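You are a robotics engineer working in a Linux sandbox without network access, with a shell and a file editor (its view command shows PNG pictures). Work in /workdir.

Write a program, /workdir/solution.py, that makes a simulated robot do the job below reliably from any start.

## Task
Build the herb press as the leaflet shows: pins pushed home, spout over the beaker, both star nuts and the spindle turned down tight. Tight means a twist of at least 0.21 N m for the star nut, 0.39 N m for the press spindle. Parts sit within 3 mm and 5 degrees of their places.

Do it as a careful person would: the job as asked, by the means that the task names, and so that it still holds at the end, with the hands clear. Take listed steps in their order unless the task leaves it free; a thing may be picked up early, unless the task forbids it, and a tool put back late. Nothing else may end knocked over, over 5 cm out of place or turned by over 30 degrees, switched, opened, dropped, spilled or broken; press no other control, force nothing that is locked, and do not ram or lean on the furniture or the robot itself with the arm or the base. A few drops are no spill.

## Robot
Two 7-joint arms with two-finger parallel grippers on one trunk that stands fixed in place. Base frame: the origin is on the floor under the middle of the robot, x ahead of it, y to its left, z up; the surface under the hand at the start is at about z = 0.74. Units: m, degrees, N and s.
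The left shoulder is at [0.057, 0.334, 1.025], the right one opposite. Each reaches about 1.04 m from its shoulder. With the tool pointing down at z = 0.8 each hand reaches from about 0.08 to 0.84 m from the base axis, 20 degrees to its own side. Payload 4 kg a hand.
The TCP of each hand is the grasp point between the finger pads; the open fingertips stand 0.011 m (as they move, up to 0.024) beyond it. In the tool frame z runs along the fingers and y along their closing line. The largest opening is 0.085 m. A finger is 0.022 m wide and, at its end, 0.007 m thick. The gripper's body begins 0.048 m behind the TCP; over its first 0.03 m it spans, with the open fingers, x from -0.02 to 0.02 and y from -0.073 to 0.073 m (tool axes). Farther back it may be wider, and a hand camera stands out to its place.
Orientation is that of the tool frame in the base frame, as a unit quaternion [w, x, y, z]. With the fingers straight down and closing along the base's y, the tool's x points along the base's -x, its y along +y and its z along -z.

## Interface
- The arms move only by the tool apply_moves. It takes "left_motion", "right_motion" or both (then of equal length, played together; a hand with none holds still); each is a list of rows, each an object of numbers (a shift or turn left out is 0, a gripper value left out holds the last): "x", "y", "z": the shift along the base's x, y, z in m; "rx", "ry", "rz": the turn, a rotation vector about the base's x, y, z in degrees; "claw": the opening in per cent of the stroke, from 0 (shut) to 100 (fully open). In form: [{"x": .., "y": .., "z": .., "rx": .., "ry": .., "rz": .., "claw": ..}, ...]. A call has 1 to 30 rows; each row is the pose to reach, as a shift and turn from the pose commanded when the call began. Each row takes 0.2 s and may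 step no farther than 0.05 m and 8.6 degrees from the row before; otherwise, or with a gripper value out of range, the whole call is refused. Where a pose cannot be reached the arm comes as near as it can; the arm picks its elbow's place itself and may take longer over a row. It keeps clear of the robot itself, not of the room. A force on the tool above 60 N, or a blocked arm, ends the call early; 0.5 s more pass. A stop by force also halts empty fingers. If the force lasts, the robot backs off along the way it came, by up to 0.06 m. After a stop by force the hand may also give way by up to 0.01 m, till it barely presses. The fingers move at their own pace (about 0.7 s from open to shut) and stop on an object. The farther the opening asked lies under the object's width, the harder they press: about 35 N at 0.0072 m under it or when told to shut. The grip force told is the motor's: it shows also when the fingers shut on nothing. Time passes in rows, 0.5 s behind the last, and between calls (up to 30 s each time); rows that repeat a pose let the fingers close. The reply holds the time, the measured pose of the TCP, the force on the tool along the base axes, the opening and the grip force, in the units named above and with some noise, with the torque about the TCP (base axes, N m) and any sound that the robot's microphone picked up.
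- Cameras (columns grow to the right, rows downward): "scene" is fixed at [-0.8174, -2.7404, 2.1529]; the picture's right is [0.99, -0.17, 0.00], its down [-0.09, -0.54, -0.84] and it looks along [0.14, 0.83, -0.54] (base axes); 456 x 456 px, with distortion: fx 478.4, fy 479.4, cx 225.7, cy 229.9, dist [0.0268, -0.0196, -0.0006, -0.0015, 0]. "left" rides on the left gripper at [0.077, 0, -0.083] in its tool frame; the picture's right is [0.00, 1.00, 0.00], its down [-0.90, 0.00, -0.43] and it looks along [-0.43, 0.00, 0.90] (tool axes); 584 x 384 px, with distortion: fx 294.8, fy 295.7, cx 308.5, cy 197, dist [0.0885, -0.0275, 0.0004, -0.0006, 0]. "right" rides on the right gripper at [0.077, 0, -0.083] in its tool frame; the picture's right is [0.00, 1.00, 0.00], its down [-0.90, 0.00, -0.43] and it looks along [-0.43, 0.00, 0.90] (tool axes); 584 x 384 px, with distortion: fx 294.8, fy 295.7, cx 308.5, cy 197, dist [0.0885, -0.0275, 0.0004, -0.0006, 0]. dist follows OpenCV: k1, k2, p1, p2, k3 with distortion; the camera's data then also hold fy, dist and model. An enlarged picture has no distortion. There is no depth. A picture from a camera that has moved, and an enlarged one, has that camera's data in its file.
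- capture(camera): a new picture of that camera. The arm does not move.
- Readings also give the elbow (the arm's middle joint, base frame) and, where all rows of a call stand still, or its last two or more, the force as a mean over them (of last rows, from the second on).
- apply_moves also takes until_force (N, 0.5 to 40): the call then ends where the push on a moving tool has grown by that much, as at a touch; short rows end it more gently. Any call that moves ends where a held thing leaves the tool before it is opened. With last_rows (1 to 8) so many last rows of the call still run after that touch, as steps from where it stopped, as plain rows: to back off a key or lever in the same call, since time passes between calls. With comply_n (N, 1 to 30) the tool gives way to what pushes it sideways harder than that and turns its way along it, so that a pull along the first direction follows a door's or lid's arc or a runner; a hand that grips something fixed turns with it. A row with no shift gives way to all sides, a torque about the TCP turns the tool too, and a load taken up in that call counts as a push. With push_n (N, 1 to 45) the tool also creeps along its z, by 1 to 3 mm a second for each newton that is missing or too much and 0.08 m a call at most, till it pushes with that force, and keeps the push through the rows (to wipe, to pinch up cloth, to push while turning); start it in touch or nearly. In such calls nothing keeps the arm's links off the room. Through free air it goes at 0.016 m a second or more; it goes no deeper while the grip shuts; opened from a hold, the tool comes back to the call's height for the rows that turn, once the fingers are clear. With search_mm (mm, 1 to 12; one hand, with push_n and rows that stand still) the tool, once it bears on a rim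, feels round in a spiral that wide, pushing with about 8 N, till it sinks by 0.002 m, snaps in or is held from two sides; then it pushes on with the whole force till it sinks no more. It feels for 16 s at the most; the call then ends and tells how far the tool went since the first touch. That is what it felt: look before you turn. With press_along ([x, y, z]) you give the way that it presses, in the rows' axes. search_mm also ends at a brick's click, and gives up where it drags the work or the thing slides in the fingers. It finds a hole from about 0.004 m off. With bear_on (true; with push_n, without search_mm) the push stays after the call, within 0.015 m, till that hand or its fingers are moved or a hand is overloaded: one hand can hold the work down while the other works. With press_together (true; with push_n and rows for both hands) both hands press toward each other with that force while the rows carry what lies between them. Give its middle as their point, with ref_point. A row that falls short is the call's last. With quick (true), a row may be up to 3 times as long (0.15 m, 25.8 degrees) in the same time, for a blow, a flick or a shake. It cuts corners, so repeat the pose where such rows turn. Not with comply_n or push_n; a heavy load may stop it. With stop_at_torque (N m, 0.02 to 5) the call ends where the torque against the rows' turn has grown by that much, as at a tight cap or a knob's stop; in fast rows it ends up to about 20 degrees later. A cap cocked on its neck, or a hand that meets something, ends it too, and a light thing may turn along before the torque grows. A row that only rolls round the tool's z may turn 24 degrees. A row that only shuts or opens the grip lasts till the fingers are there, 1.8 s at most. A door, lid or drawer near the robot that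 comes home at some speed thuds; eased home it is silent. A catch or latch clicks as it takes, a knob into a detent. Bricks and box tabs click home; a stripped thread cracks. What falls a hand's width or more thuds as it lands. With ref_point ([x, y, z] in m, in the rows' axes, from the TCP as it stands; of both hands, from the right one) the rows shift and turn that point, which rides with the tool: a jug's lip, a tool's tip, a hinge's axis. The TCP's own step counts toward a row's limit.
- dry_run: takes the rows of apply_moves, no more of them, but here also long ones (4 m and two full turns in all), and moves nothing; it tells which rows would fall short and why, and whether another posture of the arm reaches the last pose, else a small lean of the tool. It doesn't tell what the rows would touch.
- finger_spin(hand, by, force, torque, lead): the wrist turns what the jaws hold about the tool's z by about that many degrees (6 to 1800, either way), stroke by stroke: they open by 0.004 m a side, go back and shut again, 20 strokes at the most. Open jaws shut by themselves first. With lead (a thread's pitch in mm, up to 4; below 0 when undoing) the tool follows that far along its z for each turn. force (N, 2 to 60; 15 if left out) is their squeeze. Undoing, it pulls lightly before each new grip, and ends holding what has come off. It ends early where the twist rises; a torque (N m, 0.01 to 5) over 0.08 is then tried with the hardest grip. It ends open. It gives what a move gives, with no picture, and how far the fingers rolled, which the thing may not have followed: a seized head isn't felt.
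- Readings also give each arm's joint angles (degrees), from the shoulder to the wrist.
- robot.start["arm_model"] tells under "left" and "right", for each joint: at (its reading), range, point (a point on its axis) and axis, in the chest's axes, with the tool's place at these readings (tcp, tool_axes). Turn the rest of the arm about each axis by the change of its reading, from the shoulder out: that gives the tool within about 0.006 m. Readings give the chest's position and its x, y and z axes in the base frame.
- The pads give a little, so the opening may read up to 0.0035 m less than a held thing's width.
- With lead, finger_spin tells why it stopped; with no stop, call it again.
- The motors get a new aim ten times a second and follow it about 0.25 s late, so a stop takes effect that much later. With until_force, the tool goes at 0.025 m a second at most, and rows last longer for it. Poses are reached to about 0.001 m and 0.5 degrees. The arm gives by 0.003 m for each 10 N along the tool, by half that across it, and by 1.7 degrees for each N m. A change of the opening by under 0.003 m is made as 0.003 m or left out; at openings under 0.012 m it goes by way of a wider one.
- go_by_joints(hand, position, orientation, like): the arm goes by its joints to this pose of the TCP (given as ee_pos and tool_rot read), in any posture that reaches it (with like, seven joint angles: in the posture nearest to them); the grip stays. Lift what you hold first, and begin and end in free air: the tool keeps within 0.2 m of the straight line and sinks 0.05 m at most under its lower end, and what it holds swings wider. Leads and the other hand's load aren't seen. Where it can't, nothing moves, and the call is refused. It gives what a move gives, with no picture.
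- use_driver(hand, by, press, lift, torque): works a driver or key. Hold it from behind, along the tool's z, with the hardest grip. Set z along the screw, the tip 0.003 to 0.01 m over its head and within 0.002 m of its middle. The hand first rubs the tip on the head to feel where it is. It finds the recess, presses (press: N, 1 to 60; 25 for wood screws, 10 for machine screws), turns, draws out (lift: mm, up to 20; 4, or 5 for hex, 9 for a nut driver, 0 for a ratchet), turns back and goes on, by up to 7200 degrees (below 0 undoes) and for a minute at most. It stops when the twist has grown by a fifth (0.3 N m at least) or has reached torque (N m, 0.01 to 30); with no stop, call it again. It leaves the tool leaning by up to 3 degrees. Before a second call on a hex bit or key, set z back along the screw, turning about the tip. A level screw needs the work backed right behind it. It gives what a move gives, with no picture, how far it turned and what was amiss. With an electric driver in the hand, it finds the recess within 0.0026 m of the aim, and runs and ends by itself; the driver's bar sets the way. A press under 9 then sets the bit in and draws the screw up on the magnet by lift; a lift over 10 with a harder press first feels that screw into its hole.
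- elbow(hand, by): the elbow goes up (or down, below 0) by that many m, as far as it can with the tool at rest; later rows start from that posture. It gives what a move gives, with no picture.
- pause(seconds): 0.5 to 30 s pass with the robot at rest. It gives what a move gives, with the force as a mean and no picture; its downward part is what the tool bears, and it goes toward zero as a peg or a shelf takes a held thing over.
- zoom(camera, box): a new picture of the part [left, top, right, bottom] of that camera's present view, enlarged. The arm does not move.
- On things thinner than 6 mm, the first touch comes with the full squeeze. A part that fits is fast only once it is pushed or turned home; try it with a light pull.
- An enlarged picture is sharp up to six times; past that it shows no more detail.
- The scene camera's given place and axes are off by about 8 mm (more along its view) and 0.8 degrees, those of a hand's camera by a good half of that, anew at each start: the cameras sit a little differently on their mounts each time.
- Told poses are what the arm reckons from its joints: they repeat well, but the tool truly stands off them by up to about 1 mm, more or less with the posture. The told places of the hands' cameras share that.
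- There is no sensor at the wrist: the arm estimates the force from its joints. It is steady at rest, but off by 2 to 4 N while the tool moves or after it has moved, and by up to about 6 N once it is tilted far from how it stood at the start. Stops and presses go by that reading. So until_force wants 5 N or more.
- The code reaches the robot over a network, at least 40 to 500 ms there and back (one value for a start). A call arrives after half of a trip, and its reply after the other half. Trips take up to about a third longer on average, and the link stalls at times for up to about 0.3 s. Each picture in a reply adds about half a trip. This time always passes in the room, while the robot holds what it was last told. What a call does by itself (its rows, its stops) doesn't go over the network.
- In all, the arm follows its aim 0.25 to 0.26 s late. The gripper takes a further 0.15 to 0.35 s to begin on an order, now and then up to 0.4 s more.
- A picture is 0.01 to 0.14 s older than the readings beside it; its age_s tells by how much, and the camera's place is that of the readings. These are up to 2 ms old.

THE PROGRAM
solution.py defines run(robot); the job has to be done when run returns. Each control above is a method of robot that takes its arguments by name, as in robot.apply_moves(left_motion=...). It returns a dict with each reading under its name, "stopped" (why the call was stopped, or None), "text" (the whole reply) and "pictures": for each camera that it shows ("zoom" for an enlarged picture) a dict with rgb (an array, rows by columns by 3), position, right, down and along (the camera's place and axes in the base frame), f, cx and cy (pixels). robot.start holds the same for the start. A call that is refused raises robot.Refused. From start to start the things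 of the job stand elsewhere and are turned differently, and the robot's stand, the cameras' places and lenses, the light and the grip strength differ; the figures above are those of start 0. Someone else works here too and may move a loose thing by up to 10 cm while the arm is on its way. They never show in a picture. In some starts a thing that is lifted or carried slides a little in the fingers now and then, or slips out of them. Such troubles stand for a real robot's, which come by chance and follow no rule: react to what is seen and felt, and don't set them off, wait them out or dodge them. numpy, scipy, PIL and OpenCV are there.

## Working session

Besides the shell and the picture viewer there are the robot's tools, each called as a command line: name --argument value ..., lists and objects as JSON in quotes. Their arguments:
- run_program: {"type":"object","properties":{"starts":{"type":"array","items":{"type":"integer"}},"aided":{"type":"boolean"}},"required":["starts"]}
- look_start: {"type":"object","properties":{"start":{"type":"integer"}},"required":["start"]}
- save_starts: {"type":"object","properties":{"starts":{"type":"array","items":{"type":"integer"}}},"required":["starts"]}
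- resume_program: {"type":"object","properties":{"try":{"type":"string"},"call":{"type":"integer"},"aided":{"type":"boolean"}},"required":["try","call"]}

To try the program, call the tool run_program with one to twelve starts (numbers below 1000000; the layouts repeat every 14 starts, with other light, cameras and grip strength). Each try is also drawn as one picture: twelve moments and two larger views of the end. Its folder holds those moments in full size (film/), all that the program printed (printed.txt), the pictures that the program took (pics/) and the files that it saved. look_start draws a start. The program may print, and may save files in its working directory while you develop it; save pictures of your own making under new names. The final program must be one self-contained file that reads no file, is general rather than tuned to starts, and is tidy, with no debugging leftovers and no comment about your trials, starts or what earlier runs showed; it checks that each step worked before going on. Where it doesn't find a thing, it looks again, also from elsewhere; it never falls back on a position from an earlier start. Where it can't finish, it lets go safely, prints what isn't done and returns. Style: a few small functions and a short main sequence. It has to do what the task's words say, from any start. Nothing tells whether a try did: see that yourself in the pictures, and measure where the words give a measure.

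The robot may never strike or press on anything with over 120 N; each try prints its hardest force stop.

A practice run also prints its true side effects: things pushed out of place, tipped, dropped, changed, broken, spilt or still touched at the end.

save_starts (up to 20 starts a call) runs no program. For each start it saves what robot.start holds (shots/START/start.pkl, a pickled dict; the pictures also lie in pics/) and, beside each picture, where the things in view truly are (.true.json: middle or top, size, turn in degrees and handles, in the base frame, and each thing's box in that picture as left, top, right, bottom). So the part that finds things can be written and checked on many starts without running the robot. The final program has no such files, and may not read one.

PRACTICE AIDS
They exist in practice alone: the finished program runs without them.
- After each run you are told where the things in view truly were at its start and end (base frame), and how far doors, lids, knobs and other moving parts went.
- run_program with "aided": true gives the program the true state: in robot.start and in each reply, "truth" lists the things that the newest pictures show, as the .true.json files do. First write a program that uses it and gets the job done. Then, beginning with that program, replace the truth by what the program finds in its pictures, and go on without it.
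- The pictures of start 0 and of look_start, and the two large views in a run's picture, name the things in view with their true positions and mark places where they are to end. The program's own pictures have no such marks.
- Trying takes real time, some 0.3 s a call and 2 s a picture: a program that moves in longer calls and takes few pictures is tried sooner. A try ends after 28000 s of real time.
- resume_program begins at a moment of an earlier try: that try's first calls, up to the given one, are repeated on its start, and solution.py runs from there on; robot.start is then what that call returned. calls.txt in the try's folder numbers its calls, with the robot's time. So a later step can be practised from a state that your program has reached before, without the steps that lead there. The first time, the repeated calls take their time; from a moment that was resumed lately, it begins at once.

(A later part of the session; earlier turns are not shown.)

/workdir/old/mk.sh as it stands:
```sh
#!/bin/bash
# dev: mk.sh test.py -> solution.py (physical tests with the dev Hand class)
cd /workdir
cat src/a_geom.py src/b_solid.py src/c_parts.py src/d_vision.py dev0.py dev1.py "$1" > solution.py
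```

```bash
cd /workdir && ls && cat mk.sh && wc -l src/*.py && cat src/a_geom.py src/b_solid.py
```

```text
__pycache__
dev0.py
dev1.py
dev_log.py
devlib.py
hdr.py
mk.sh
mont.py
mounts.pkl
old
pics
runs
shots
solution.py
src
start0
t
v
#!/bin/bash
# dev: mk.sh [extra files] -> solution.py = src + extras
cd /workdir
cat src/*.py "$@" > solution.py
python3 -m py_compile solution.py && wc -l solution.py
   74 src/a_geom.py
  124 src/b_solid.py
   86 src/c_parts.py
  120 src/d_vision.py
  114 src/e_arm.py
   48 src/f_find.py
   98 src/g_plan.py
  664 total
from collections import namedtuple
from contextlib import suppress
from functools import lru_cache
from itertools import product

import cv2
import numpy as np
from scipy import ndimage
from scipy.spatial.transform import Rotation

TABLE = 0.74
UP = np.array([0.0, 0.0, 1.0])


def frame(pos=(0, 0, 0), turn=(0, 0, 0)):
    """A pose as a 4 x 4 matrix, from a place and a rotation vector in degrees."""
    pose = np.eye(4)
    pose[:3, :3] = cv2.Rodrigues(np.radians(np.asarray(turn, float)))[0]
    pose[:3, 3] = pos
    return pose


def yawed(yaw, pos=(0, 0, 0)):
    return frame(pos, (0, 0, yaw))


def along_z(mm):
    return frame((0, 0, mm / 1000))


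def inverse(pose):
    out = np.eye(4)
    out[:3, :3] = pose[:3, :3].T
    out[:3, 3] = -pose[:3, :3].T @ pose[:3, 3]
    return out


def apply(pose, points):
    return np.asarray(points) @ pose[:3, :3].T + pose[:3, 3]


def turn_of(pose):
    return Rotation.from_matrix(pose[:3, :3]).as_rotvec(degrees=True)


def bearing_of(vectors):
    return np.degrees(np.arctan2(vectors[..., 1], vectors[..., 0]))


def yaw_of(pose):
    return bearing_of(pose[:3, 0])


def wrap(angle, period=360):
    return (angle + period / 2) % period - period / 2


def unit(vectors):
    return vectors / np.maximum(np.linalg.norm(vectors, axis=-1, keepdims=True), 1e-12)


DOWN = frame(turn=(0, 180, 0))


def tool_pose(state):
    """The pose for a state: x, y, z, the lean as a turn about x and y, and the yaw."""
    return frame(state[:3], (state[3], state[4], 0)) @ yawed(state[5]) @ DOWN


def tool_state(pose, near_yaw=0.0):
    axis = np.cross(-UP, pose[:3, 2])
    lean = unit(axis) * np.degrees(np.arctan2(np.linalg.norm(axis), -pose[2, 2]))
    yaw = yaw_of(frame(turn=-lean) @ pose @ DOWN)
    return np.r_[pose[:3, 3], lean[:2], near_yaw + wrap(yaw - near_yaw)]


class Solid:
    """A box, or a cylinder along its own z. Sizes are in mm. A flat one is only a mark to be seen."""

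    def __init__(self, size, at, turn=(0, 0, 0), bore=0, lobes=0, taper=0, rims=(-1, 1), clear=False):
        self.round = len(size) == 2
        self.half = np.array([size[0], size[-2], size[-1]]) / 2000
        self.pose = frame(np.array(at) / 1000, turn)
        self.back = inverse(self.pose)
        self.bore, self.lobes, self.taper = bore / 2000, lobes / 1000, taper / 2000
        self.rims, self.clear = rims, clear
        self.mark, self.extent = size[-1] == 0, np.abs(self.pose[:3, :3]) @ self.half

    def distance(self, points):
        p = apply(self.back, points)
        gaps = np.abs(p) - self.half
        if self.round:
            radius = np.hypot(p[:, 0], p[:, 1])
            wall = np.maximum(radius - self.half[0], self.bore - radius if self.bore else -1)
            gaps = np.c_[wall, gaps[:, 2]]
        return np.linalg.norm(np.maximum(gaps, 0), axis=1) + np.minimum(gaps.max(axis=1), 0)

    def hides(self, eye, points):
        """Which of the points it screens from the eye; a camera's own housing does not count."""
        start = apply(self.back, eye)
        way = apply(self.back, points) - start
        way[np.abs(way) < 1e-9] = 1e-9
        half = self.half - [self.lobes * 2, self.lobes * 2, 0] - 0.0003
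        ends = np.array([(-half - start) / way, (half - start) / way])
        enter = np.maximum(ends.min(axis=0).max(axis=1), 0.03 / np.linalg.norm(way, axis=1))
        leave = np.minimum(ends.max(axis=0).min(axis=1), 1)
        if not self.round:
            return enter < leave
        flat = (way[:, :2] ** 2).sum(axis=1)
        middle = -way[:, :2] @ start[:2] / flat
        miss = start[:2] @ start[:2] - middle ** 2 * flat
        outer, inner = (np.sqrt(np.maximum(r ** 2 - miss, 0) / flat) for r in (half[0], self.bore + 0.0003))
        enter, leave = np.maximum(enter, middle - outer), np.minimum(leave, middle + outer)
        through_bore = (self.bore > 0) & (enter >= middle - inner) & (leave <= middle + inner)
        return (enter < leave) & ~through_bore

    def edges(self, eye, step):
        """Points on its edges and on its outline as seen from the eye, with their directions."""
        curves = []
        radius, _, height = self.half
        if self.round:
            angle = np.linspace(0, 2 * np.pi, max(16, int(2 * np.pi * radius / step)) + 1)
            outer = radius - self.lobes * (1 - np.cos(6 * angle))
            rims = [(outer, height), (self.bore, height)] if 1 in self.rims else []
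            rims += [(outer - self.taper, -height)] if -1 in self.rims and height else []
            curves += [np.c_[r * np.cos(angle), r * np.sin(angle), 0 * angle + z] for r, z in rims if np.any(r)]
            x, y, _ = apply(self.back, eye)
            if np.hypot(x, y) > 1.5 * radius and height and not self.lobes:
                for a in np.arctan2(y, x) + np.array([-1, 1]) * np.arccos(radius / np.hypot(x, y)):
                    ends = [[r * np.cos(a), r * np.sin(a), z] for r, z in ((radius - self.taper, -height), (radius, height))]
                    curves.append(np.linspace(*ends, int(2 * height / step) + 3))
        elif self.rims:
            corners = {(x, y, z) for x in (-1, 1) for y in (-1, 1) for z in ((0,) if self.mark else (-1, 1))}
            for corner in sorted(corners):
                for axis in np.flatnonzero(np.array(corner) < 0):
                    start = corner * self.half
                    end = np.where(np.arange(3) == axis, -start, start)
                    curves.append(np.linspace(start, end, int(2 * self.half[axis] / step) + 3))
        points = np.vstack([(c[1:] + c[:-1]) / 2 for c in curves] + [np.zeros((0, 3))])
        ways = np.vstack([unit(np.diff(c, axis=0)) for c in curves] + [np.zeros((0, 3))])
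        return apply(self.pose, points), ways @ self.pose[:3, :3].T

    @lru_cache(None)
    def skin(self, step):
        """Points all over its surface."""
        axes = [np.linspace(-h, h, int(np.ceil(2 * h / step)) + 1) for h in self.half]
        grid = np.stack(np.meshgrid(*axes), axis=-1).reshape(-1, 3)
        grid = grid[np.isclose(np.abs(grid), self.half).any(axis=1)]
        if self.round:
            radius = np.maximum(np.hypot(grid[:, 0], grid[:, 1]), 1e-9)
            wanted = np.maximum(np.abs(grid[:, :2]).max(axis=1), self.bore)
            grid[:, :2] *= (wanted / radius)[:, None]
        return apply(self.pose, grid)


class Thing:
    """A rigid thing made of solids, at a pose."""

    def __init__(self, kind, pose, solids=None):
        self.kind, self.pose, self.solids = kind, pose, solids or SHAPES[kind]
        self.body = [s for s in self.solids if not s.mark]

    @property
    def place(self):
        return self.pose[:3, 3]

    def distance(self, points, limit=0.03):
        """The least distance from the points to it, up to a limit."""
        points, gaps = apply(inverse(self.pose), points), [limit]
        for solid in self.body:
            near = points[(np.abs(points - solid.pose[:3, 3]) < solid.extent + limit).all(axis=1)]
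            gaps.append(solid.distance(near).min(initial=limit) if len(near) else limit)
        return min(gaps)

    def skin(self, step=0.004):
        return apply(self.pose, np.vstack([solid.skin(step) for solid in self.body]))

    def hides(self, eye, points):
        back = inverse(self.pose)
        eye, points = apply(back, eye), apply(back, points)
        return np.any([s.hides(eye, points) & (not s.clear) for s in self.body], axis=0)

    def edges(self, eye, step, others=()):
        """Its edge points that the eye can see and their directions, in its own frame."""
        points, ways = [], []
        for solid in self.solids:
            p, w = solid.edges(apply(inverse(self.pose), eye), step)
            keep = np.ones(len(p), bool)
            for other in self.body:
                if other is not solid and not solid.mark:
                    keep &= other.distance(p) > 0.0002
            points.append(p[keep])
            ways.append(w[keep])
        points, ways = np.vstack(points), np.vstack(ways)
        for thing in (self, *others):
            seen = ~thing.hides(eye, apply(self.pose, points))
            points, ways = points[seen], ways[seen]
        return points, ways
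```

```bash
cd /workdir && cat src/c_parts.py src/d_vision.py
```

```text
ALONG_X, ALONG_Y = (0, 90, 0), (90, 0, 0)
SIDES = (1, -1)
SHAPES = {
    "base": [Solid((185, 210, 0), (-32.6, 0, 10)), Solid((185, 210, 9.6), (-32.6, 0, 4.8), rims=()),
             Solid((59.8, 58), (0, 0, 39)), Solid((51.3, 0), (-90, 0, 14.3), bore=46.2)]
    + [solid for s in SIDES for solid in (Solid((33.3, 35.7, 40.3), (0, 80 * s, 30.15)),
                                          Solid((12.9, 20.9, 0), (0, 80 * s, 50.3)),
                                          Solid((8.8, 0), (-16.7, 80 * s, 35), ALONG_X))],
    "leaflet": [Solid((3, 420, 297), (-24, 0, 132.5), (0, 27, 0)), Solid((193, 420, 0), (0, 0, 2))],
    "rest": [Solid((80, 230, 40), (0, 0, 20)), Solid((17.7, 0), (0, -75, 40))],
    "cradle": [Solid((71, 100, 8), (0, 0, 4)), Solid((20, 100, 10.5), (25.5, 0, 13.25))],
    "pan": [Solid((118.5, 23), (0, 0, 21.2), bore=112), Solid((111, 12), (0, 0, 6), rims=()),
            Solid((7.8, 32), (-74.5, 0, 13.4), ALONG_X, rims=())],
    "basket": [Solid((75.6, 70), (0, 0, 35), bore=73), Solid((73, 54), (0, 0, 27), rims=())],
    "crossbar": [Solid((34, 200, 16), (0, 0, 8)), Solid((27.5, 0), (0, 0, 16), bore=17.3)]
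    + [Solid((9.3, 0), (0, 80 * s, 16)) for s in SIDES],
    "upright": [Solid((12, 20, 154), (0, 0, 77)), Solid((8, 26), (0, 0, 167))],
    "spindle": [Solid((16, 64), (0, 0, 32)), Solid((25.7, 24), (0, 0, 76)),
                Solid((8.8, 86), (0, 0, 76), ALONG_Y, rims=())]
    + [Solid((15.6, 14), (0, 50 * s, 76), ALONG_Y) for s in SIDES],
    "plate": [Solid((68.6, 5.5), (0, 0, 2.75)), Solid((24, 26), (0, 0, 18.5))],
    "pin": [Solid((17.9, 27), (0, 0, 13.7)), Solid((7.7, 39), (0, 0, -19.5))],
    "beaker": [Solid((42.8, 49), (0, 0, 24.5), bore=40, rims=(-1,), clear=True),
               Solid((46, 2), (0, 0, 50.3), bore=40, rims=(1,), clear=True)],
    "nut": [Solid((33, 12), (0, 0, 14), lobes=1.5), Solid((22, 8), (0, 0, 4)), Solid((8, 0), (0, 0, 20))],
}


def posed(mm, turn=(0, 0, 0)):
    return frame(np.array(mm) / 1000, turn)


# How things rest on the table, if not simply on their foot, and the places that the holders have for them.
LIES = {"spindle": [posed((0, 0, 12.85), (0, -86, 0)) @ along_z(-76), np.eye(4)], "upright": [], "pin": []}
SLOTS = {"upright": ("rest", [posed((0, y, 8)) for y in (30, 85, -30, -85)]),
         "pin": ("cradle", [posed((-2, 28 * s, 17.3), (0, -90, 0)) for s in SIDES])}

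# A grip: its point and width, and how far the fingertips go beyond the point (mm); the directions of the closing
# line round the part's axis and the tool's leans from that axis (degrees); the opening to ask for (mm).
Grip = namedtuple("Grip", "point width depth bearings leans squeeze cost", defaults=[(0, 12, 25, 35, 45), 0, 0])
ROUND = range(0, 180, 15)
GRIPS = {
    "upright": [Grip((0, 0, 130), 12, 16, [90]), Grip((0, 0, 130), 20, 16, [0]),
                Grip((0, 0, 169), 8, 10, ROUND, cost=3)],
    "pin": [Grip((0, 0, 15), 18, 4, ROUND, (65, 55, 45))],
    "beaker": [Grip((0, 0, 33), 42.8, 13, ROUND, squeeze=38.5)],
    "pan": [Grip((0, 57.2, 26), 4, 9, range(0, 360, 15))],
    "basket": [Grip((0, 0, 56), 75.6, 11, ROUND, squeeze=72)],
    "plate": [Grip((0, 0, 20), 24, 11, ROUND)],
    "crossbar": [Grip((0, 0, 9), 34, 6.5, [90])],
    "nut": [Grip((0, 0, 14), 28.8, 10, [30, 90, 150])],
    "spindle": [Grip((0, 0, 37), 16, 4.5, ROUND, (45, 55, 90))],
}

# A step of the leaflet: the part, its seat on the base, the turns about the seat's axis that it may have,
# the height over the seat from which it goes in, and the height at which its thread begins (mm).
Step = namedtuple("Step", "kind seat spins entry thread", defaults=[0])
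ANY = range(0, 360, 15)
STEPS = ([Step("upright", posed((0, 80 * s, 10)), (0, 180), 48) for s in SIDES]
         + [Step("pin", posed((-16.65, 80 * s, 35), (0, -90, 0)), ANY, 46) for s in SIDES]
         + [Step("beaker", posed((-90, 0, 10)), ANY, 12), Step("pan", along_z(60), [0], 20),
            Step("basket", along_z(72), ANY, 14), Step("plate", along_z(126), ANY, 24),
            Step("crossbar", along_z(164), (0, 180), 33)]
         + [Step("nut", posed((0, 80 * s, 180)), ANY, 17, 7) for s in SIDES]
         + [Step("spindle", along_z(158), ANY, 30, 12.5)])


def fingertip(opening):
    """How far the fingertips stand beyond the TCP at this opening, both in mm."""
    return np.sqrt(57.1 ** 2 - (opening / 2 - 5.7) ** 2) - 33.1


@lru_cache(None)
def gripper(opening):
    """The solids of a hand in the tool frame, the four of the fingers first."""
    half, tip = opening / 2, fingertip(opening)
    paired = [(-11, 11, half, half + 7, tip - 37.5, tip), (-11, 11, half + 7, half + 13, tip - 37.5, tip - 6),
              (-19.5, 19.5, half - 2, half + 31, tip - 55, tip - 38),
              (-19.5, 19.5, half - 2, 52 + half / 2, -50, tip - 48), (-20, 20, 0, 62 + half / 4, -90, -47)]
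    spans = [(x0, x1, s * y0, s * y1, z0, z1) for x0, x1, y0, y1, z0, z1 in paired for s in SIDES]
    spans += [(64, 97, -15, 15, -116, -84), (37, 70, -15, 15, -125, -95), (-54, -30, -18, 18, -120, -83),
              (34, 79, -47, 47, -166, -134)]
    boxes = [Solid(np.abs(np.diff(span)[::2]), np.reshape(span, (3, 2)).mean(axis=1)) for span in spans]
    return boxes + [Solid((78, 270), (0, 0, -225))]


class Picture:
    """An undistorted picture with its camera's pose and the hands that screen its view."""

    def __init__(self, data, arm, screens):
        self.rgb, self.f, self.centre = data["rgb"], data["f"], np.array([data["cx"], data["cy"]])
        self.arm, self.tool, self.pose, self.screens = arm, arm.pose, arm.pose @ arm.mount, screens
        lab = cv2.cvtColor(self.rgb.astype(np.float32) / 255, cv2.COLOR_RGB2Lab) * np.float32([1, 1.5, 1.5])
        self.lab = cv2.GaussianBlur(lab, (0, 0), 0.8)

    @property
    def eye(self):
        return self.pose[:3, 3]

    def project(self, points):
        p = apply(inverse(self.pose), points)
        return self.centre + self.f * p[..., :2] / np.maximum(p[..., 2:], 1e-3)

    def scale(self, point):
        """Pixels per metre at that point."""
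        return self.f / max(apply(inverse(self.pose), point)[2], 0.02)

    def shows(self, pixels, margin=3):
        return np.all((pixels >= margin) & (pixels < np.array(self.rgb.shape[1::-1]) - margin), axis=-1)

    def open_view(self):
        """A mask at a quarter of its size: 1 where no hand is in the way."""
        rows, columns = np.mgrid[:self.rgb.shape[0]:4, :self.rgb.shape[1]:4]
        rays = np.c_[(np.c_[columns.ravel(), rows.ravel()] - self.centre) / self.f, np.ones(rows.size)]
        hidden = np.any([hand.hides(self.eye, apply(self.pose, rays)) for hand in self.screens], axis=0)
        return cv2.erode(np.float32(~hidden.reshape(rows.shape)), np.ones((3, 3)))


def sample(image, pixels, border=cv2.BORDER_REPLICATE):
    return cv2.remap(image, pixels.astype(np.float32), None, cv2.INTER_LINEAR, borderMode=border)


class Outline:
    """The edge points of a thing that a picture should show, and the edges found near them."""

    def __init__(self, thing, picture, others=()):
        self.thing, self.picture, self.scale = thing, picture, picture.scale(thing.place)
        step = max(4 / self.scale, 0.001)
        points, ways = thing.edges(picture.eye, step, [*others, *picture.screens])
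        pixels = picture.project(apply(thing.pose, points))
        along = picture.project(apply(thing.pose, points + ways * step)) - pixels
        keep = picture.shows(pixels) & (np.linalg.norm(along, axis=1) > 1.2)
        self.points, self.along = points[keep], unit(along[keep])
        self.normals = self.along[:, ::-1] * [1, -1]

    def pixels(self):
        return self.picture.project(apply(self.thing.pose, self.points))

    def match(self, reach):
        """Take for each point the nearest strong edge within about that distance."""
        self.range = max(reach * self.scale, 1.5)
        offsets = np.arange(-np.ceil(2 * self.range) - 1, np.ceil(2 * self.range) + 1.1, 0.5)
        across = self.pixels()[:, None] + offsets[:, None] * self.normals[:, None]
        colours = np.mean([sample(self.picture.lab, across + k * self.along[:, None]) for k in (-1.5, 0, 1.5)], axis=0)
        slope = np.linalg.norm(colours[:, 2:] - colours[:, :-2], axis=2)
        before, here, after, offsets = slope[:, :-2], slope[:, 1:-1], slope[:, 2:], offsets[2:-2]
        worth = np.sqrt(here) * (here >= before) * (here > after) * np.exp(-0.5 * (offsets / self.range) ** 2)
        best = np.arange(len(worth)), worth.argmax(axis=1)
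        shift = offsets[best[1]] + (before - after)[best] / np.minimum(4 * (before + after - 2 * here)[best], -1e-6)
        self.weight = np.clip((here[best] - 0.6) / 2, 0, 1) * (worth[best] > 0)
        self.found = self.pixels() + (shift * (self.weight > 0))[:, None] * self.normals

    def misses(self):
        return ((self.found - self.pixels()) * self.normals).sum(axis=1)

    def equations(self, plays):
        """The normal equations for the misses over the six motions of each play."""
        places = apply(self.thing.pose, self.points)
        local = apply(inverse(self.picture.pose), places)
        pull = np.c_[self.normals, -(self.normals * local[:, :2]).sum(axis=1) / local[:, 2]]
        pull = (pull * self.picture.f / local[:, 2:]) @ self.picture.pose[:3, :3].T
        change = np.hstack([p.lever(self.thing, places, pull) - p.lever(self.picture, places, pull) for p in plays])
        weighted = change.T * self.weight / (1 + (self.misses() / self.range) ** 2) ** 2 / self.range ** 2
        return weighted @ change, weighted @ self.misses()


class Play:
    """How far some things or pictures may shift (mm) and turn (degrees) as one, in these axes or each in its own."""

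    def __init__(self, members, spread, axes=None):
        self.spread = np.array(spread) / [1000, 1000, 1000, 1, 1, 1]
        self.axes = {member: member.pose if axes is None else axes for member in members}

    def lever(self, member, places, pull):
        if member not in self.axes:
            return np.zeros((len(places), 6))
        axes = self.axes[member]
        return np.c_[pull @ axes[:3, :3], np.radians(np.cross(places - axes[:3, 3], pull) @ axes[:3, :3])] * self.spread

    def move(self, amounts):
        for member, axes in self.axes.items():
            member.pose = axes @ frame(*np.split(amounts * self.spread, 2)) @ inverse(axes) @ member.pose


def fit(things, pictures, plays, others=(), reach=0.002):
    """Use the plays to bring the things onto their edges; tell for each the share of its outline that is seen."""
    starts = {member: member.pose for play in plays for member in play.axes}
    moved = np.zeros(6 * len(plays))
    for shares in ((1, 0.7, 0.5), (0.3, 0.15, 0)):
        outlines = [Outline(t, p, [o for o in (*things, *others) if o is not t]) for t in things for p in pictures]
        outlines = [outline for outline in outlines if len(outline.points)]
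        for share in np.repeat(shares, 2):
            normal, aim = np.eye(len(moved)), -moved
            for outline in outlines:
                outline.match(share * reach)
                matrix, vector = outline.equations(plays)
                normal, aim = normal + matrix, aim + vector
            moved = moved + np.linalg.solve(normal, aim)
            for member, pose in starts.items():
                member.pose = pose
            for play, amounts in zip(plays, moved.reshape(-1, 6)):
                play.move(amounts)
    hits = [[hit for o in outlines if o.thing is t for hit in o.weight * (np.abs(o.misses()) < o.range)] for t in things]
    return [sum(each) / max(len(each), 20) for each in hits]
```

```bash
cd /workdir && cat src/e_arm.py src/f_find.py src/g_plan.py
```

```text
class Failed(Exception):
    """Something did not work; the message says what."""


def between(start, goal, step, turn=8):
    """States on the straight way to the goal, no more than a step and a turn apart."""
    way = goal - start
    count = max(1, np.linalg.norm(way[:3]) / step, (np.linalg.norm(way[3:5]) + abs(way[5])) / turn)
    return list(np.linspace(start, goal, int(np.ceil(count)) + 1)[1:])


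class Arm:
    """An arm with its hand and camera. Its state is the pose commanded, its pose the one measured."""

    def __init__(self, robot, name, side):
        self.robot, self.name, self.side = robot, name, side
        self.shoulder, self.middle = np.array([0.06, 0.33 * side, 1.025]), 0.0
        self.camera = camera = robot.start["pictures"][name]
        joints = robot.start[name + "_joint angles"]
        self.note(robot.start, side * (180 - joints[4] - joints[6]))
        lens = np.c_[camera["right"], camera["down"], camera["along"]]
        self.mount = inverse(self.pose) @ frame(camera["position"], turn_of(lens))

    def note(self, reply, yaw):
        w, x, y, z = reply[self.name + "_tool_rot"]
        self.pose = frame(reply[self.name + "_ee_pos"], Rotation.from_quat([x, y, z, w]).as_rotvec(degrees=True))
        self.state = tool_state(self.pose, yaw)
        self.opening = reply[self.name + "_gripper_width"] * 1000
        self.force, self.moment = np.array(reply[self.name + "_force"]), np.array(reply[self.name + "_moment"])
        self.hand = Thing("hand", self.pose, gripper(round(self.opening)))

    def wrist(self, poses):
        """For tool poses: how far the wrist is from the shoulder, and its bend and roll with the elbow up and out."""
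        reach = poses[..., :3, 3] - 0.3095 * poses[..., :3, 2] - self.shoulder
        length, outward = np.linalg.norm(reach, axis=-1), unit(np.cross(UP, reach))
        elbow = 0.87 * np.cross(unit(reach), outward) + 0.5 * self.side * outward
        cosine = np.clip((length ** 2 + 0.3144 ** 2 - 0.421 ** 2) / (2 * length * 0.3144), -1, 1)[..., None]
        forearm = np.einsum("...i,...ij->...j", cosine * unit(reach) - np.sqrt(1 - cosine ** 2) * elbow, poses[..., :3, :3])
        return length, np.degrees(np.arccos(np.clip(forearm[..., 2], -1, 1))), bearing_of(forearm)

    def strain(self, poses, slack=0):
        """How hard tool poses are for the arm; infinite where they are out of reach."""
        length, bend, roll = self.wrist(poses)
        across = self.side * (self.middle - poses[..., 1, 3] + 0.15 * poses[..., 1, 2])
        within = ((0.33 < length) & (length < 0.72 + 0.005 * slack) & (np.abs(roll) < 172 + 9 * slack)
                  & (20 - 15 * slack < bend) & (bend < 108 + 4 * slack) & (across < 0.15 + 0.03 * slack))
        hard = np.maximum([(length - 0.6) / 0.1, (np.abs(roll) - 120) / 35, (40 - bend) / 15], 0)
        return np.where(within, 2 * length + (hard ** 2).sum(axis=0), np.inf)

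    def state_for(self, pose):
        """The state of a pose, with the yaw that the wrist can roll to."""
        return tool_state(pose, bearing_of(pose[:3, 3] - self.shoulder) + 150 * self.side + self.wrist(pose)[2])

    def rows(self, states, **more):
        start = tool_pose(self.state)
        changes = [np.r_[s[:3] - self.state[:3], turn_of(tool_pose(s) @ inverse(start))] for s in states]
        return {self.name + "_motion": [dict(zip(("x", "y", "z", "rx", "ry", "rz"), c.tolist()), **more) for c in changes]}

    def go(self, *goals, step=0.04, turn=8, opening=None, **options):
        """Move straight through these states. Returns why the move was stopped, if it was."""
        states = [s for a, b in zip((self.state, *goals), goals) for s in between(a, b, step, turn)]
        claw = {} if opening is None else {"claw": float(np.clip(opening / 0.852, 0, 100))}
        for first in range(0, len(states), 20):
            batch, before = states[first:first + 20], self.state
            reply = self.robot.apply_moves(**self.rows(batch, **claw), **options)
            self.note(reply, (before[5] + batch[-1][5]) / 2)
            if "out of reach" in reply["text"]:
                raise Failed(f"the {self.name} arm does not reach")
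            if reply["stopped"]:
                return reply["stopped"]
            if "push_n" not in options:
                self.state = batch[-1] + (self.state - batch[-1]) / 4
        return None

    def travel(self, *goals, **options):
        """Move through free air."""
        stopped = self.go(*goals, **options)
        if stopped:
            raise Failed(f"the {self.name} arm was stopped: {stopped}")

    def grip(self, opening):
        self.go(*[self.state] * 5, opening=opening)

    def settle_elbow(self):
        """Bring the elbow up and a little out, with the tool where it is."""
        bearing = bearing_of(self.state[:3] - self.shoulder)
        like = [-self.side * bearing - 35, 25, -55, 90, 20, 70, -self.side * self.wrist(self.pose)[2]]
        x, y, z, w = Rotation.from_matrix(self.pose[:3, :3]).as_quat().tolist()
        with suppress(self.robot.Refused):
            self.note(self.robot.go_by_joints(hand=self.name, position=self.state[:3].tolist(),
                                              orientation=[w, x, y, z], like=like), self.state[5])

    def look(self, point=None, span=None, screens=()):
        """A picture that spans so many metres round the point, or the whole view."""
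        size = np.array(self.camera["rgb"].shape[1::-1])
        low, high = np.zeros(2), size
        if point is not None:
            x, y, depth = apply(inverse(self.pose @ self.mount), point)
            scale = self.camera["f"] / max(depth, 0.02)
            half = size / 2 * np.clip(span * scale / size[1], 1 / 6, 1)
            middle = np.clip([self.camera["cx"] + x * scale, self.camera["cy"] + y * scale], half, size - half)
            low, high = middle - half, middle + half
        reply = self.robot.zoom(camera=self.name, box=[round(v) for v in (*low, *high)])
        return Picture(reply["pictures"]["zoom"], self, [self.hand, *screens])

    def facing(self, point, distance, roll, lean, bearing=None, aside=15):
        """The state from which the camera sees the point that many degrees off the tool's axis."""
        own = bearing_of(point - self.shoulder)
        bearing = np.radians(own if bearing is None else bearing)
        state = np.r_[0, 0, 0, lean * np.sin(bearing), -lean * np.cos(bearing), own + self.side * roll]
        sight = self.mount[:3, 3] + distance * frame(turn=(0, -aside, 0))[:3, 2]
        return np.r_[point - apply(tool_pose(state), sight), state[3:]]


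class Levels:
    """The edges of several pictures, laid on levels over a stretch of the table and sorted by their direction."""

    def __init__(self, pictures, cell, low=(0.22, -0.72), high=(1.04, 0.68)):
        self.pictures, self.cell, self.maps = pictures, cell, {}
        self.grid = np.stack(np.meshgrid(*[np.arange(a, b, cell) for a, b in zip(low, high)], indexing="ij"), axis=-1)
        self.views = [picture.open_view() for picture in pictures]

    def level(self, height):
        if height not in self.maps:
            points = np.dstack([self.grid, np.full(self.grid.shape[:2], TABLE + height)])
            total, seen = 0, 0.5
            for picture, view in zip(self.pictures, self.views):
                pixels = picture.project(points)
                image = cv2.GaussianBlur(sample(picture.lab, pixels), (0, 0), 0.7)
                dx, dy = np.gradient(image, axis=(0, 1))
                cosine, sine, energy = ((a * b).sum(axis=2) for a, b in ((dx + dy, dx - dy), (dx, 2 * dy), (dx, dx)))
                energy += (dy * dy).sum(axis=2)
                shown = sample(view, pixels / 4, cv2.BORDER_CONSTANT)
                scale = shown / (energy + cv2.blur(energy, (7, 7)) + 2)
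                total, seen = total + np.array([cosine, sine]) * scale, seen + shown
            doubled = np.arange(8) * np.pi / 4
            along = -np.tensordot(np.c_[np.cos(doubled), np.sin(doubled)].astype(np.float32), total / seen, 1)
            self.maps[height] = np.uint8(np.clip(along, 0, 1) * 255)
        return self.maps[height]

    def likely_poses(self, kind, lie, count=6):
        """Where and how turned a thing that lies this way fits the edges best."""
        points, ways = Thing(kind, lie).edges(50 * UP, 0.002)
        points, ways = apply(lie, points), ways @ lie[:3, :3].T
        usable = np.flatnonzero((np.hypot(*ways.T[:2]) > 0.3) & (points[:, 2] < 0.1))
        chosen = usable[np.linspace(0, len(usable) - 1, 120).astype(int)]
        points, ways = points[chosen], ways[chosen]
        maps = [self.level(round(z / 0.004) * 0.004) for z in points[:, 2]]
        best, yaws = np.zeros(self.grid.shape[:2], np.uint16), np.zeros(self.grid.shape[:2])
        for yaw in np.arange(0, 360, np.degrees(1.5 * self.cell / np.hypot(*points.T[:2]).max())):
            shifts = np.rint(apply(yawed(yaw), points)[:, :2] / self.cell).astype(int)
            sorts = np.rint((bearing_of(ways) + yaw) / 22.5).astype(int) % 8
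            score = np.zeros_like(best)
            for level, sort, shift in zip(maps, sorts, shifts):
                score += np.roll(level[sort], -shift, (0, 1))
            yaws[score > best] = yaw
            best = np.maximum(best, score)
        peaks = np.argwhere(best == ndimage.maximum_filter(best, 9))
        peaks = sorted(map(tuple, peaks), key=best.__getitem__, reverse=True)[:count]
        return [yawed(yaws[peak], (*self.grid[peak], TABLE)) @ lie for peak in peaks], [best[p] / 255 / 120 for p in peaks]


Plan = namedtuple("Plan", "cost arm part grip grasp target")
BACK_OFF, PICK_GAP, RELEASE_GAP = 70, 20, 11


@lru_cache(None)
def hand_skin(opening):
    """Points on the fingers, and on the rest of the hand."""
    solids = gripper(round(min(opening, 85)))
    return np.vstack([s.skin(0.004) for s in solids[:4]]), np.vstack([s.skin(0.009) for s in solids[4:]])


def room(pose, opening, things, load=np.zeros((0, 3))):
    """How far a hand at this pose, with its load, stays from the things; its body wants 3 mm more."""
    fingers, body = (apply(pose, points) for points in hand_skin(opening))
    tips = np.vstack([fingers, apply(pose, load)])
    if min(tips[:, 2].min(), body[:, 2].min() - 0.003) < TABLE + 0.0012:
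        return -1
    near = [t for t in things if np.linalg.norm(t.place - pose[:3, 3]) < 0.45]
    return min([0.027] + [min(t.distance(tips), t.distance(body) - 0.003) for t in near])


@lru_cache(None)
def grasps(kind):
    """The ways to hold a part: each grip with the tool's pose on the part, and a cost for holding it less deep."""
    ways = [(grip, yawed(bearing) @ posed(grip.point, (0, lean, 0)) @ yawed(flip) @ DOWN
             @ along_z(grip.depth - less - fingertip(grip.width)), grip.cost + 0.2 * less)
            for grip in GRIPS[kind] for bearing, flip, less in product(grip.bearings, (0, 180), (0, 2, 4))
            for lean in sorted({s * lean for s in SIDES for lean in grip.leans}) if less < grip.depth]
    grips, poses, costs = zip(*ways)
    return grips, np.array(poses), np.array(costs)


def effort(arm, poses, grasp_poses, rise):
    """The cost of each grasp on a part at each pose, if the hand must also get away from there, with and without it."""
    at, raised = poses[:, None] @ grasp_poses, rise[:, None] @ grasp_poses
    tilt = np.degrees(np.arccos(np.clip(-at[..., 2, 2], -1, 1)))
    strain = np.max([arm.strain(p) for p in (at, raised, at @ along_z(-BACK_OFF))], axis=0)
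    return np.where(tilt < 67, strain + (tilt / 20) ** 2, np.inf)


def choose(arms, part, targets, entry, things):
    """The easiest way to take the part and bring it to one of the target poses, or None."""
    grips, poses, costs = grasps(part.kind)
    targets, others, known = np.array(targets), [t for t in things if t is not part], {}

    def crowding(pose, grasp, width, gap, lifted):
        key = (np.round(pose @ grasp, 3) + 0.0).tobytes(), width, gap
        if key not in known:
            around = [*others, Thing(part.kind, pose)]
            least = min(room(pose @ grasp, width, others), room(lifted @ grasp, width, others),
                        *(room(pose @ grasp @ along_z(-back), width + gap, around) for back in (0, 20, 45)))
            known[key] = 3 * max(0, 1 - least / 0.008) if least > 0.001 else np.inf
        return known[key]

    lifted, entries = along_z(25) @ part.pose, targets @ along_z(entry)
    totals = np.array([costs + effort(arm, part.pose[None], poses, lifted[None]) + effort(arm, targets, poses, entries)
                       for arm in arms])
    best, plan = np.inf, None
    for a, t, g in zip(*np.unravel_index(np.argsort(totals, axis=None), totals.shape)):
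        total = totals[a, t, g]
        if total >= best:
            break
        total += crowding(part.pose, poses[g], grips[g].width, PICK_GAP, lifted)
        if total < best:
            total += crowding(targets[t], poses[g], grips[g].width, RELEASE_GAP, entries[t])
        if total < best:
            best, plan = total, Plan(total, arms[a], part, grips[g], poses[g], targets[t])
    return plan


def route(arm, goal, opening, things, load):
    """States by which the hand, with its load, gets to the goal clear of the things and within reach."""
    start, known = arm.state, {}

    def gap(state):
        return room(tool_pose(state), opening, things, load)

    def free(a, b, margin):
        key = a.tobytes(), b.tobytes()
        if key not in known:
            states = between(a, b, 0.015)
            known[key] = (np.isfinite(arm.strain(np.array([tool_pose(s) for s in states]), 1)).all()
                          and all(gap(s) > margin for s in states[::4] + states))
        return known[key]

    def via(state, height, pull):
        return np.r_[state[0] - pull, state[1], max(state[2], height), state[3:]]

    leaving, arriving = (min(gap(state) - 0.0025, 0.015) for state in (start, goal))
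    heights = np.arange(min(start[2], goal[2]), 1.15, 0.03)
    ways = [np.array([start, via(start, height, out), via(goal, height, back), goal])
            for height, out, back in product(heights, (0, 0.06, 0.12, 0.2), (0, 0.06, 0.12, 0.2))]
    for way in sorted(ways, key=lambda way: np.linalg.norm(np.diff(way[:, :3], axis=0), axis=1).sum()):
        if free(*way[2:], arriving) and free(*way[:2], leaving) and free(*way[1:3], 0.015):
            return way[1:]
    raise Failed(f"no free way for the {arm.name} hand")
```

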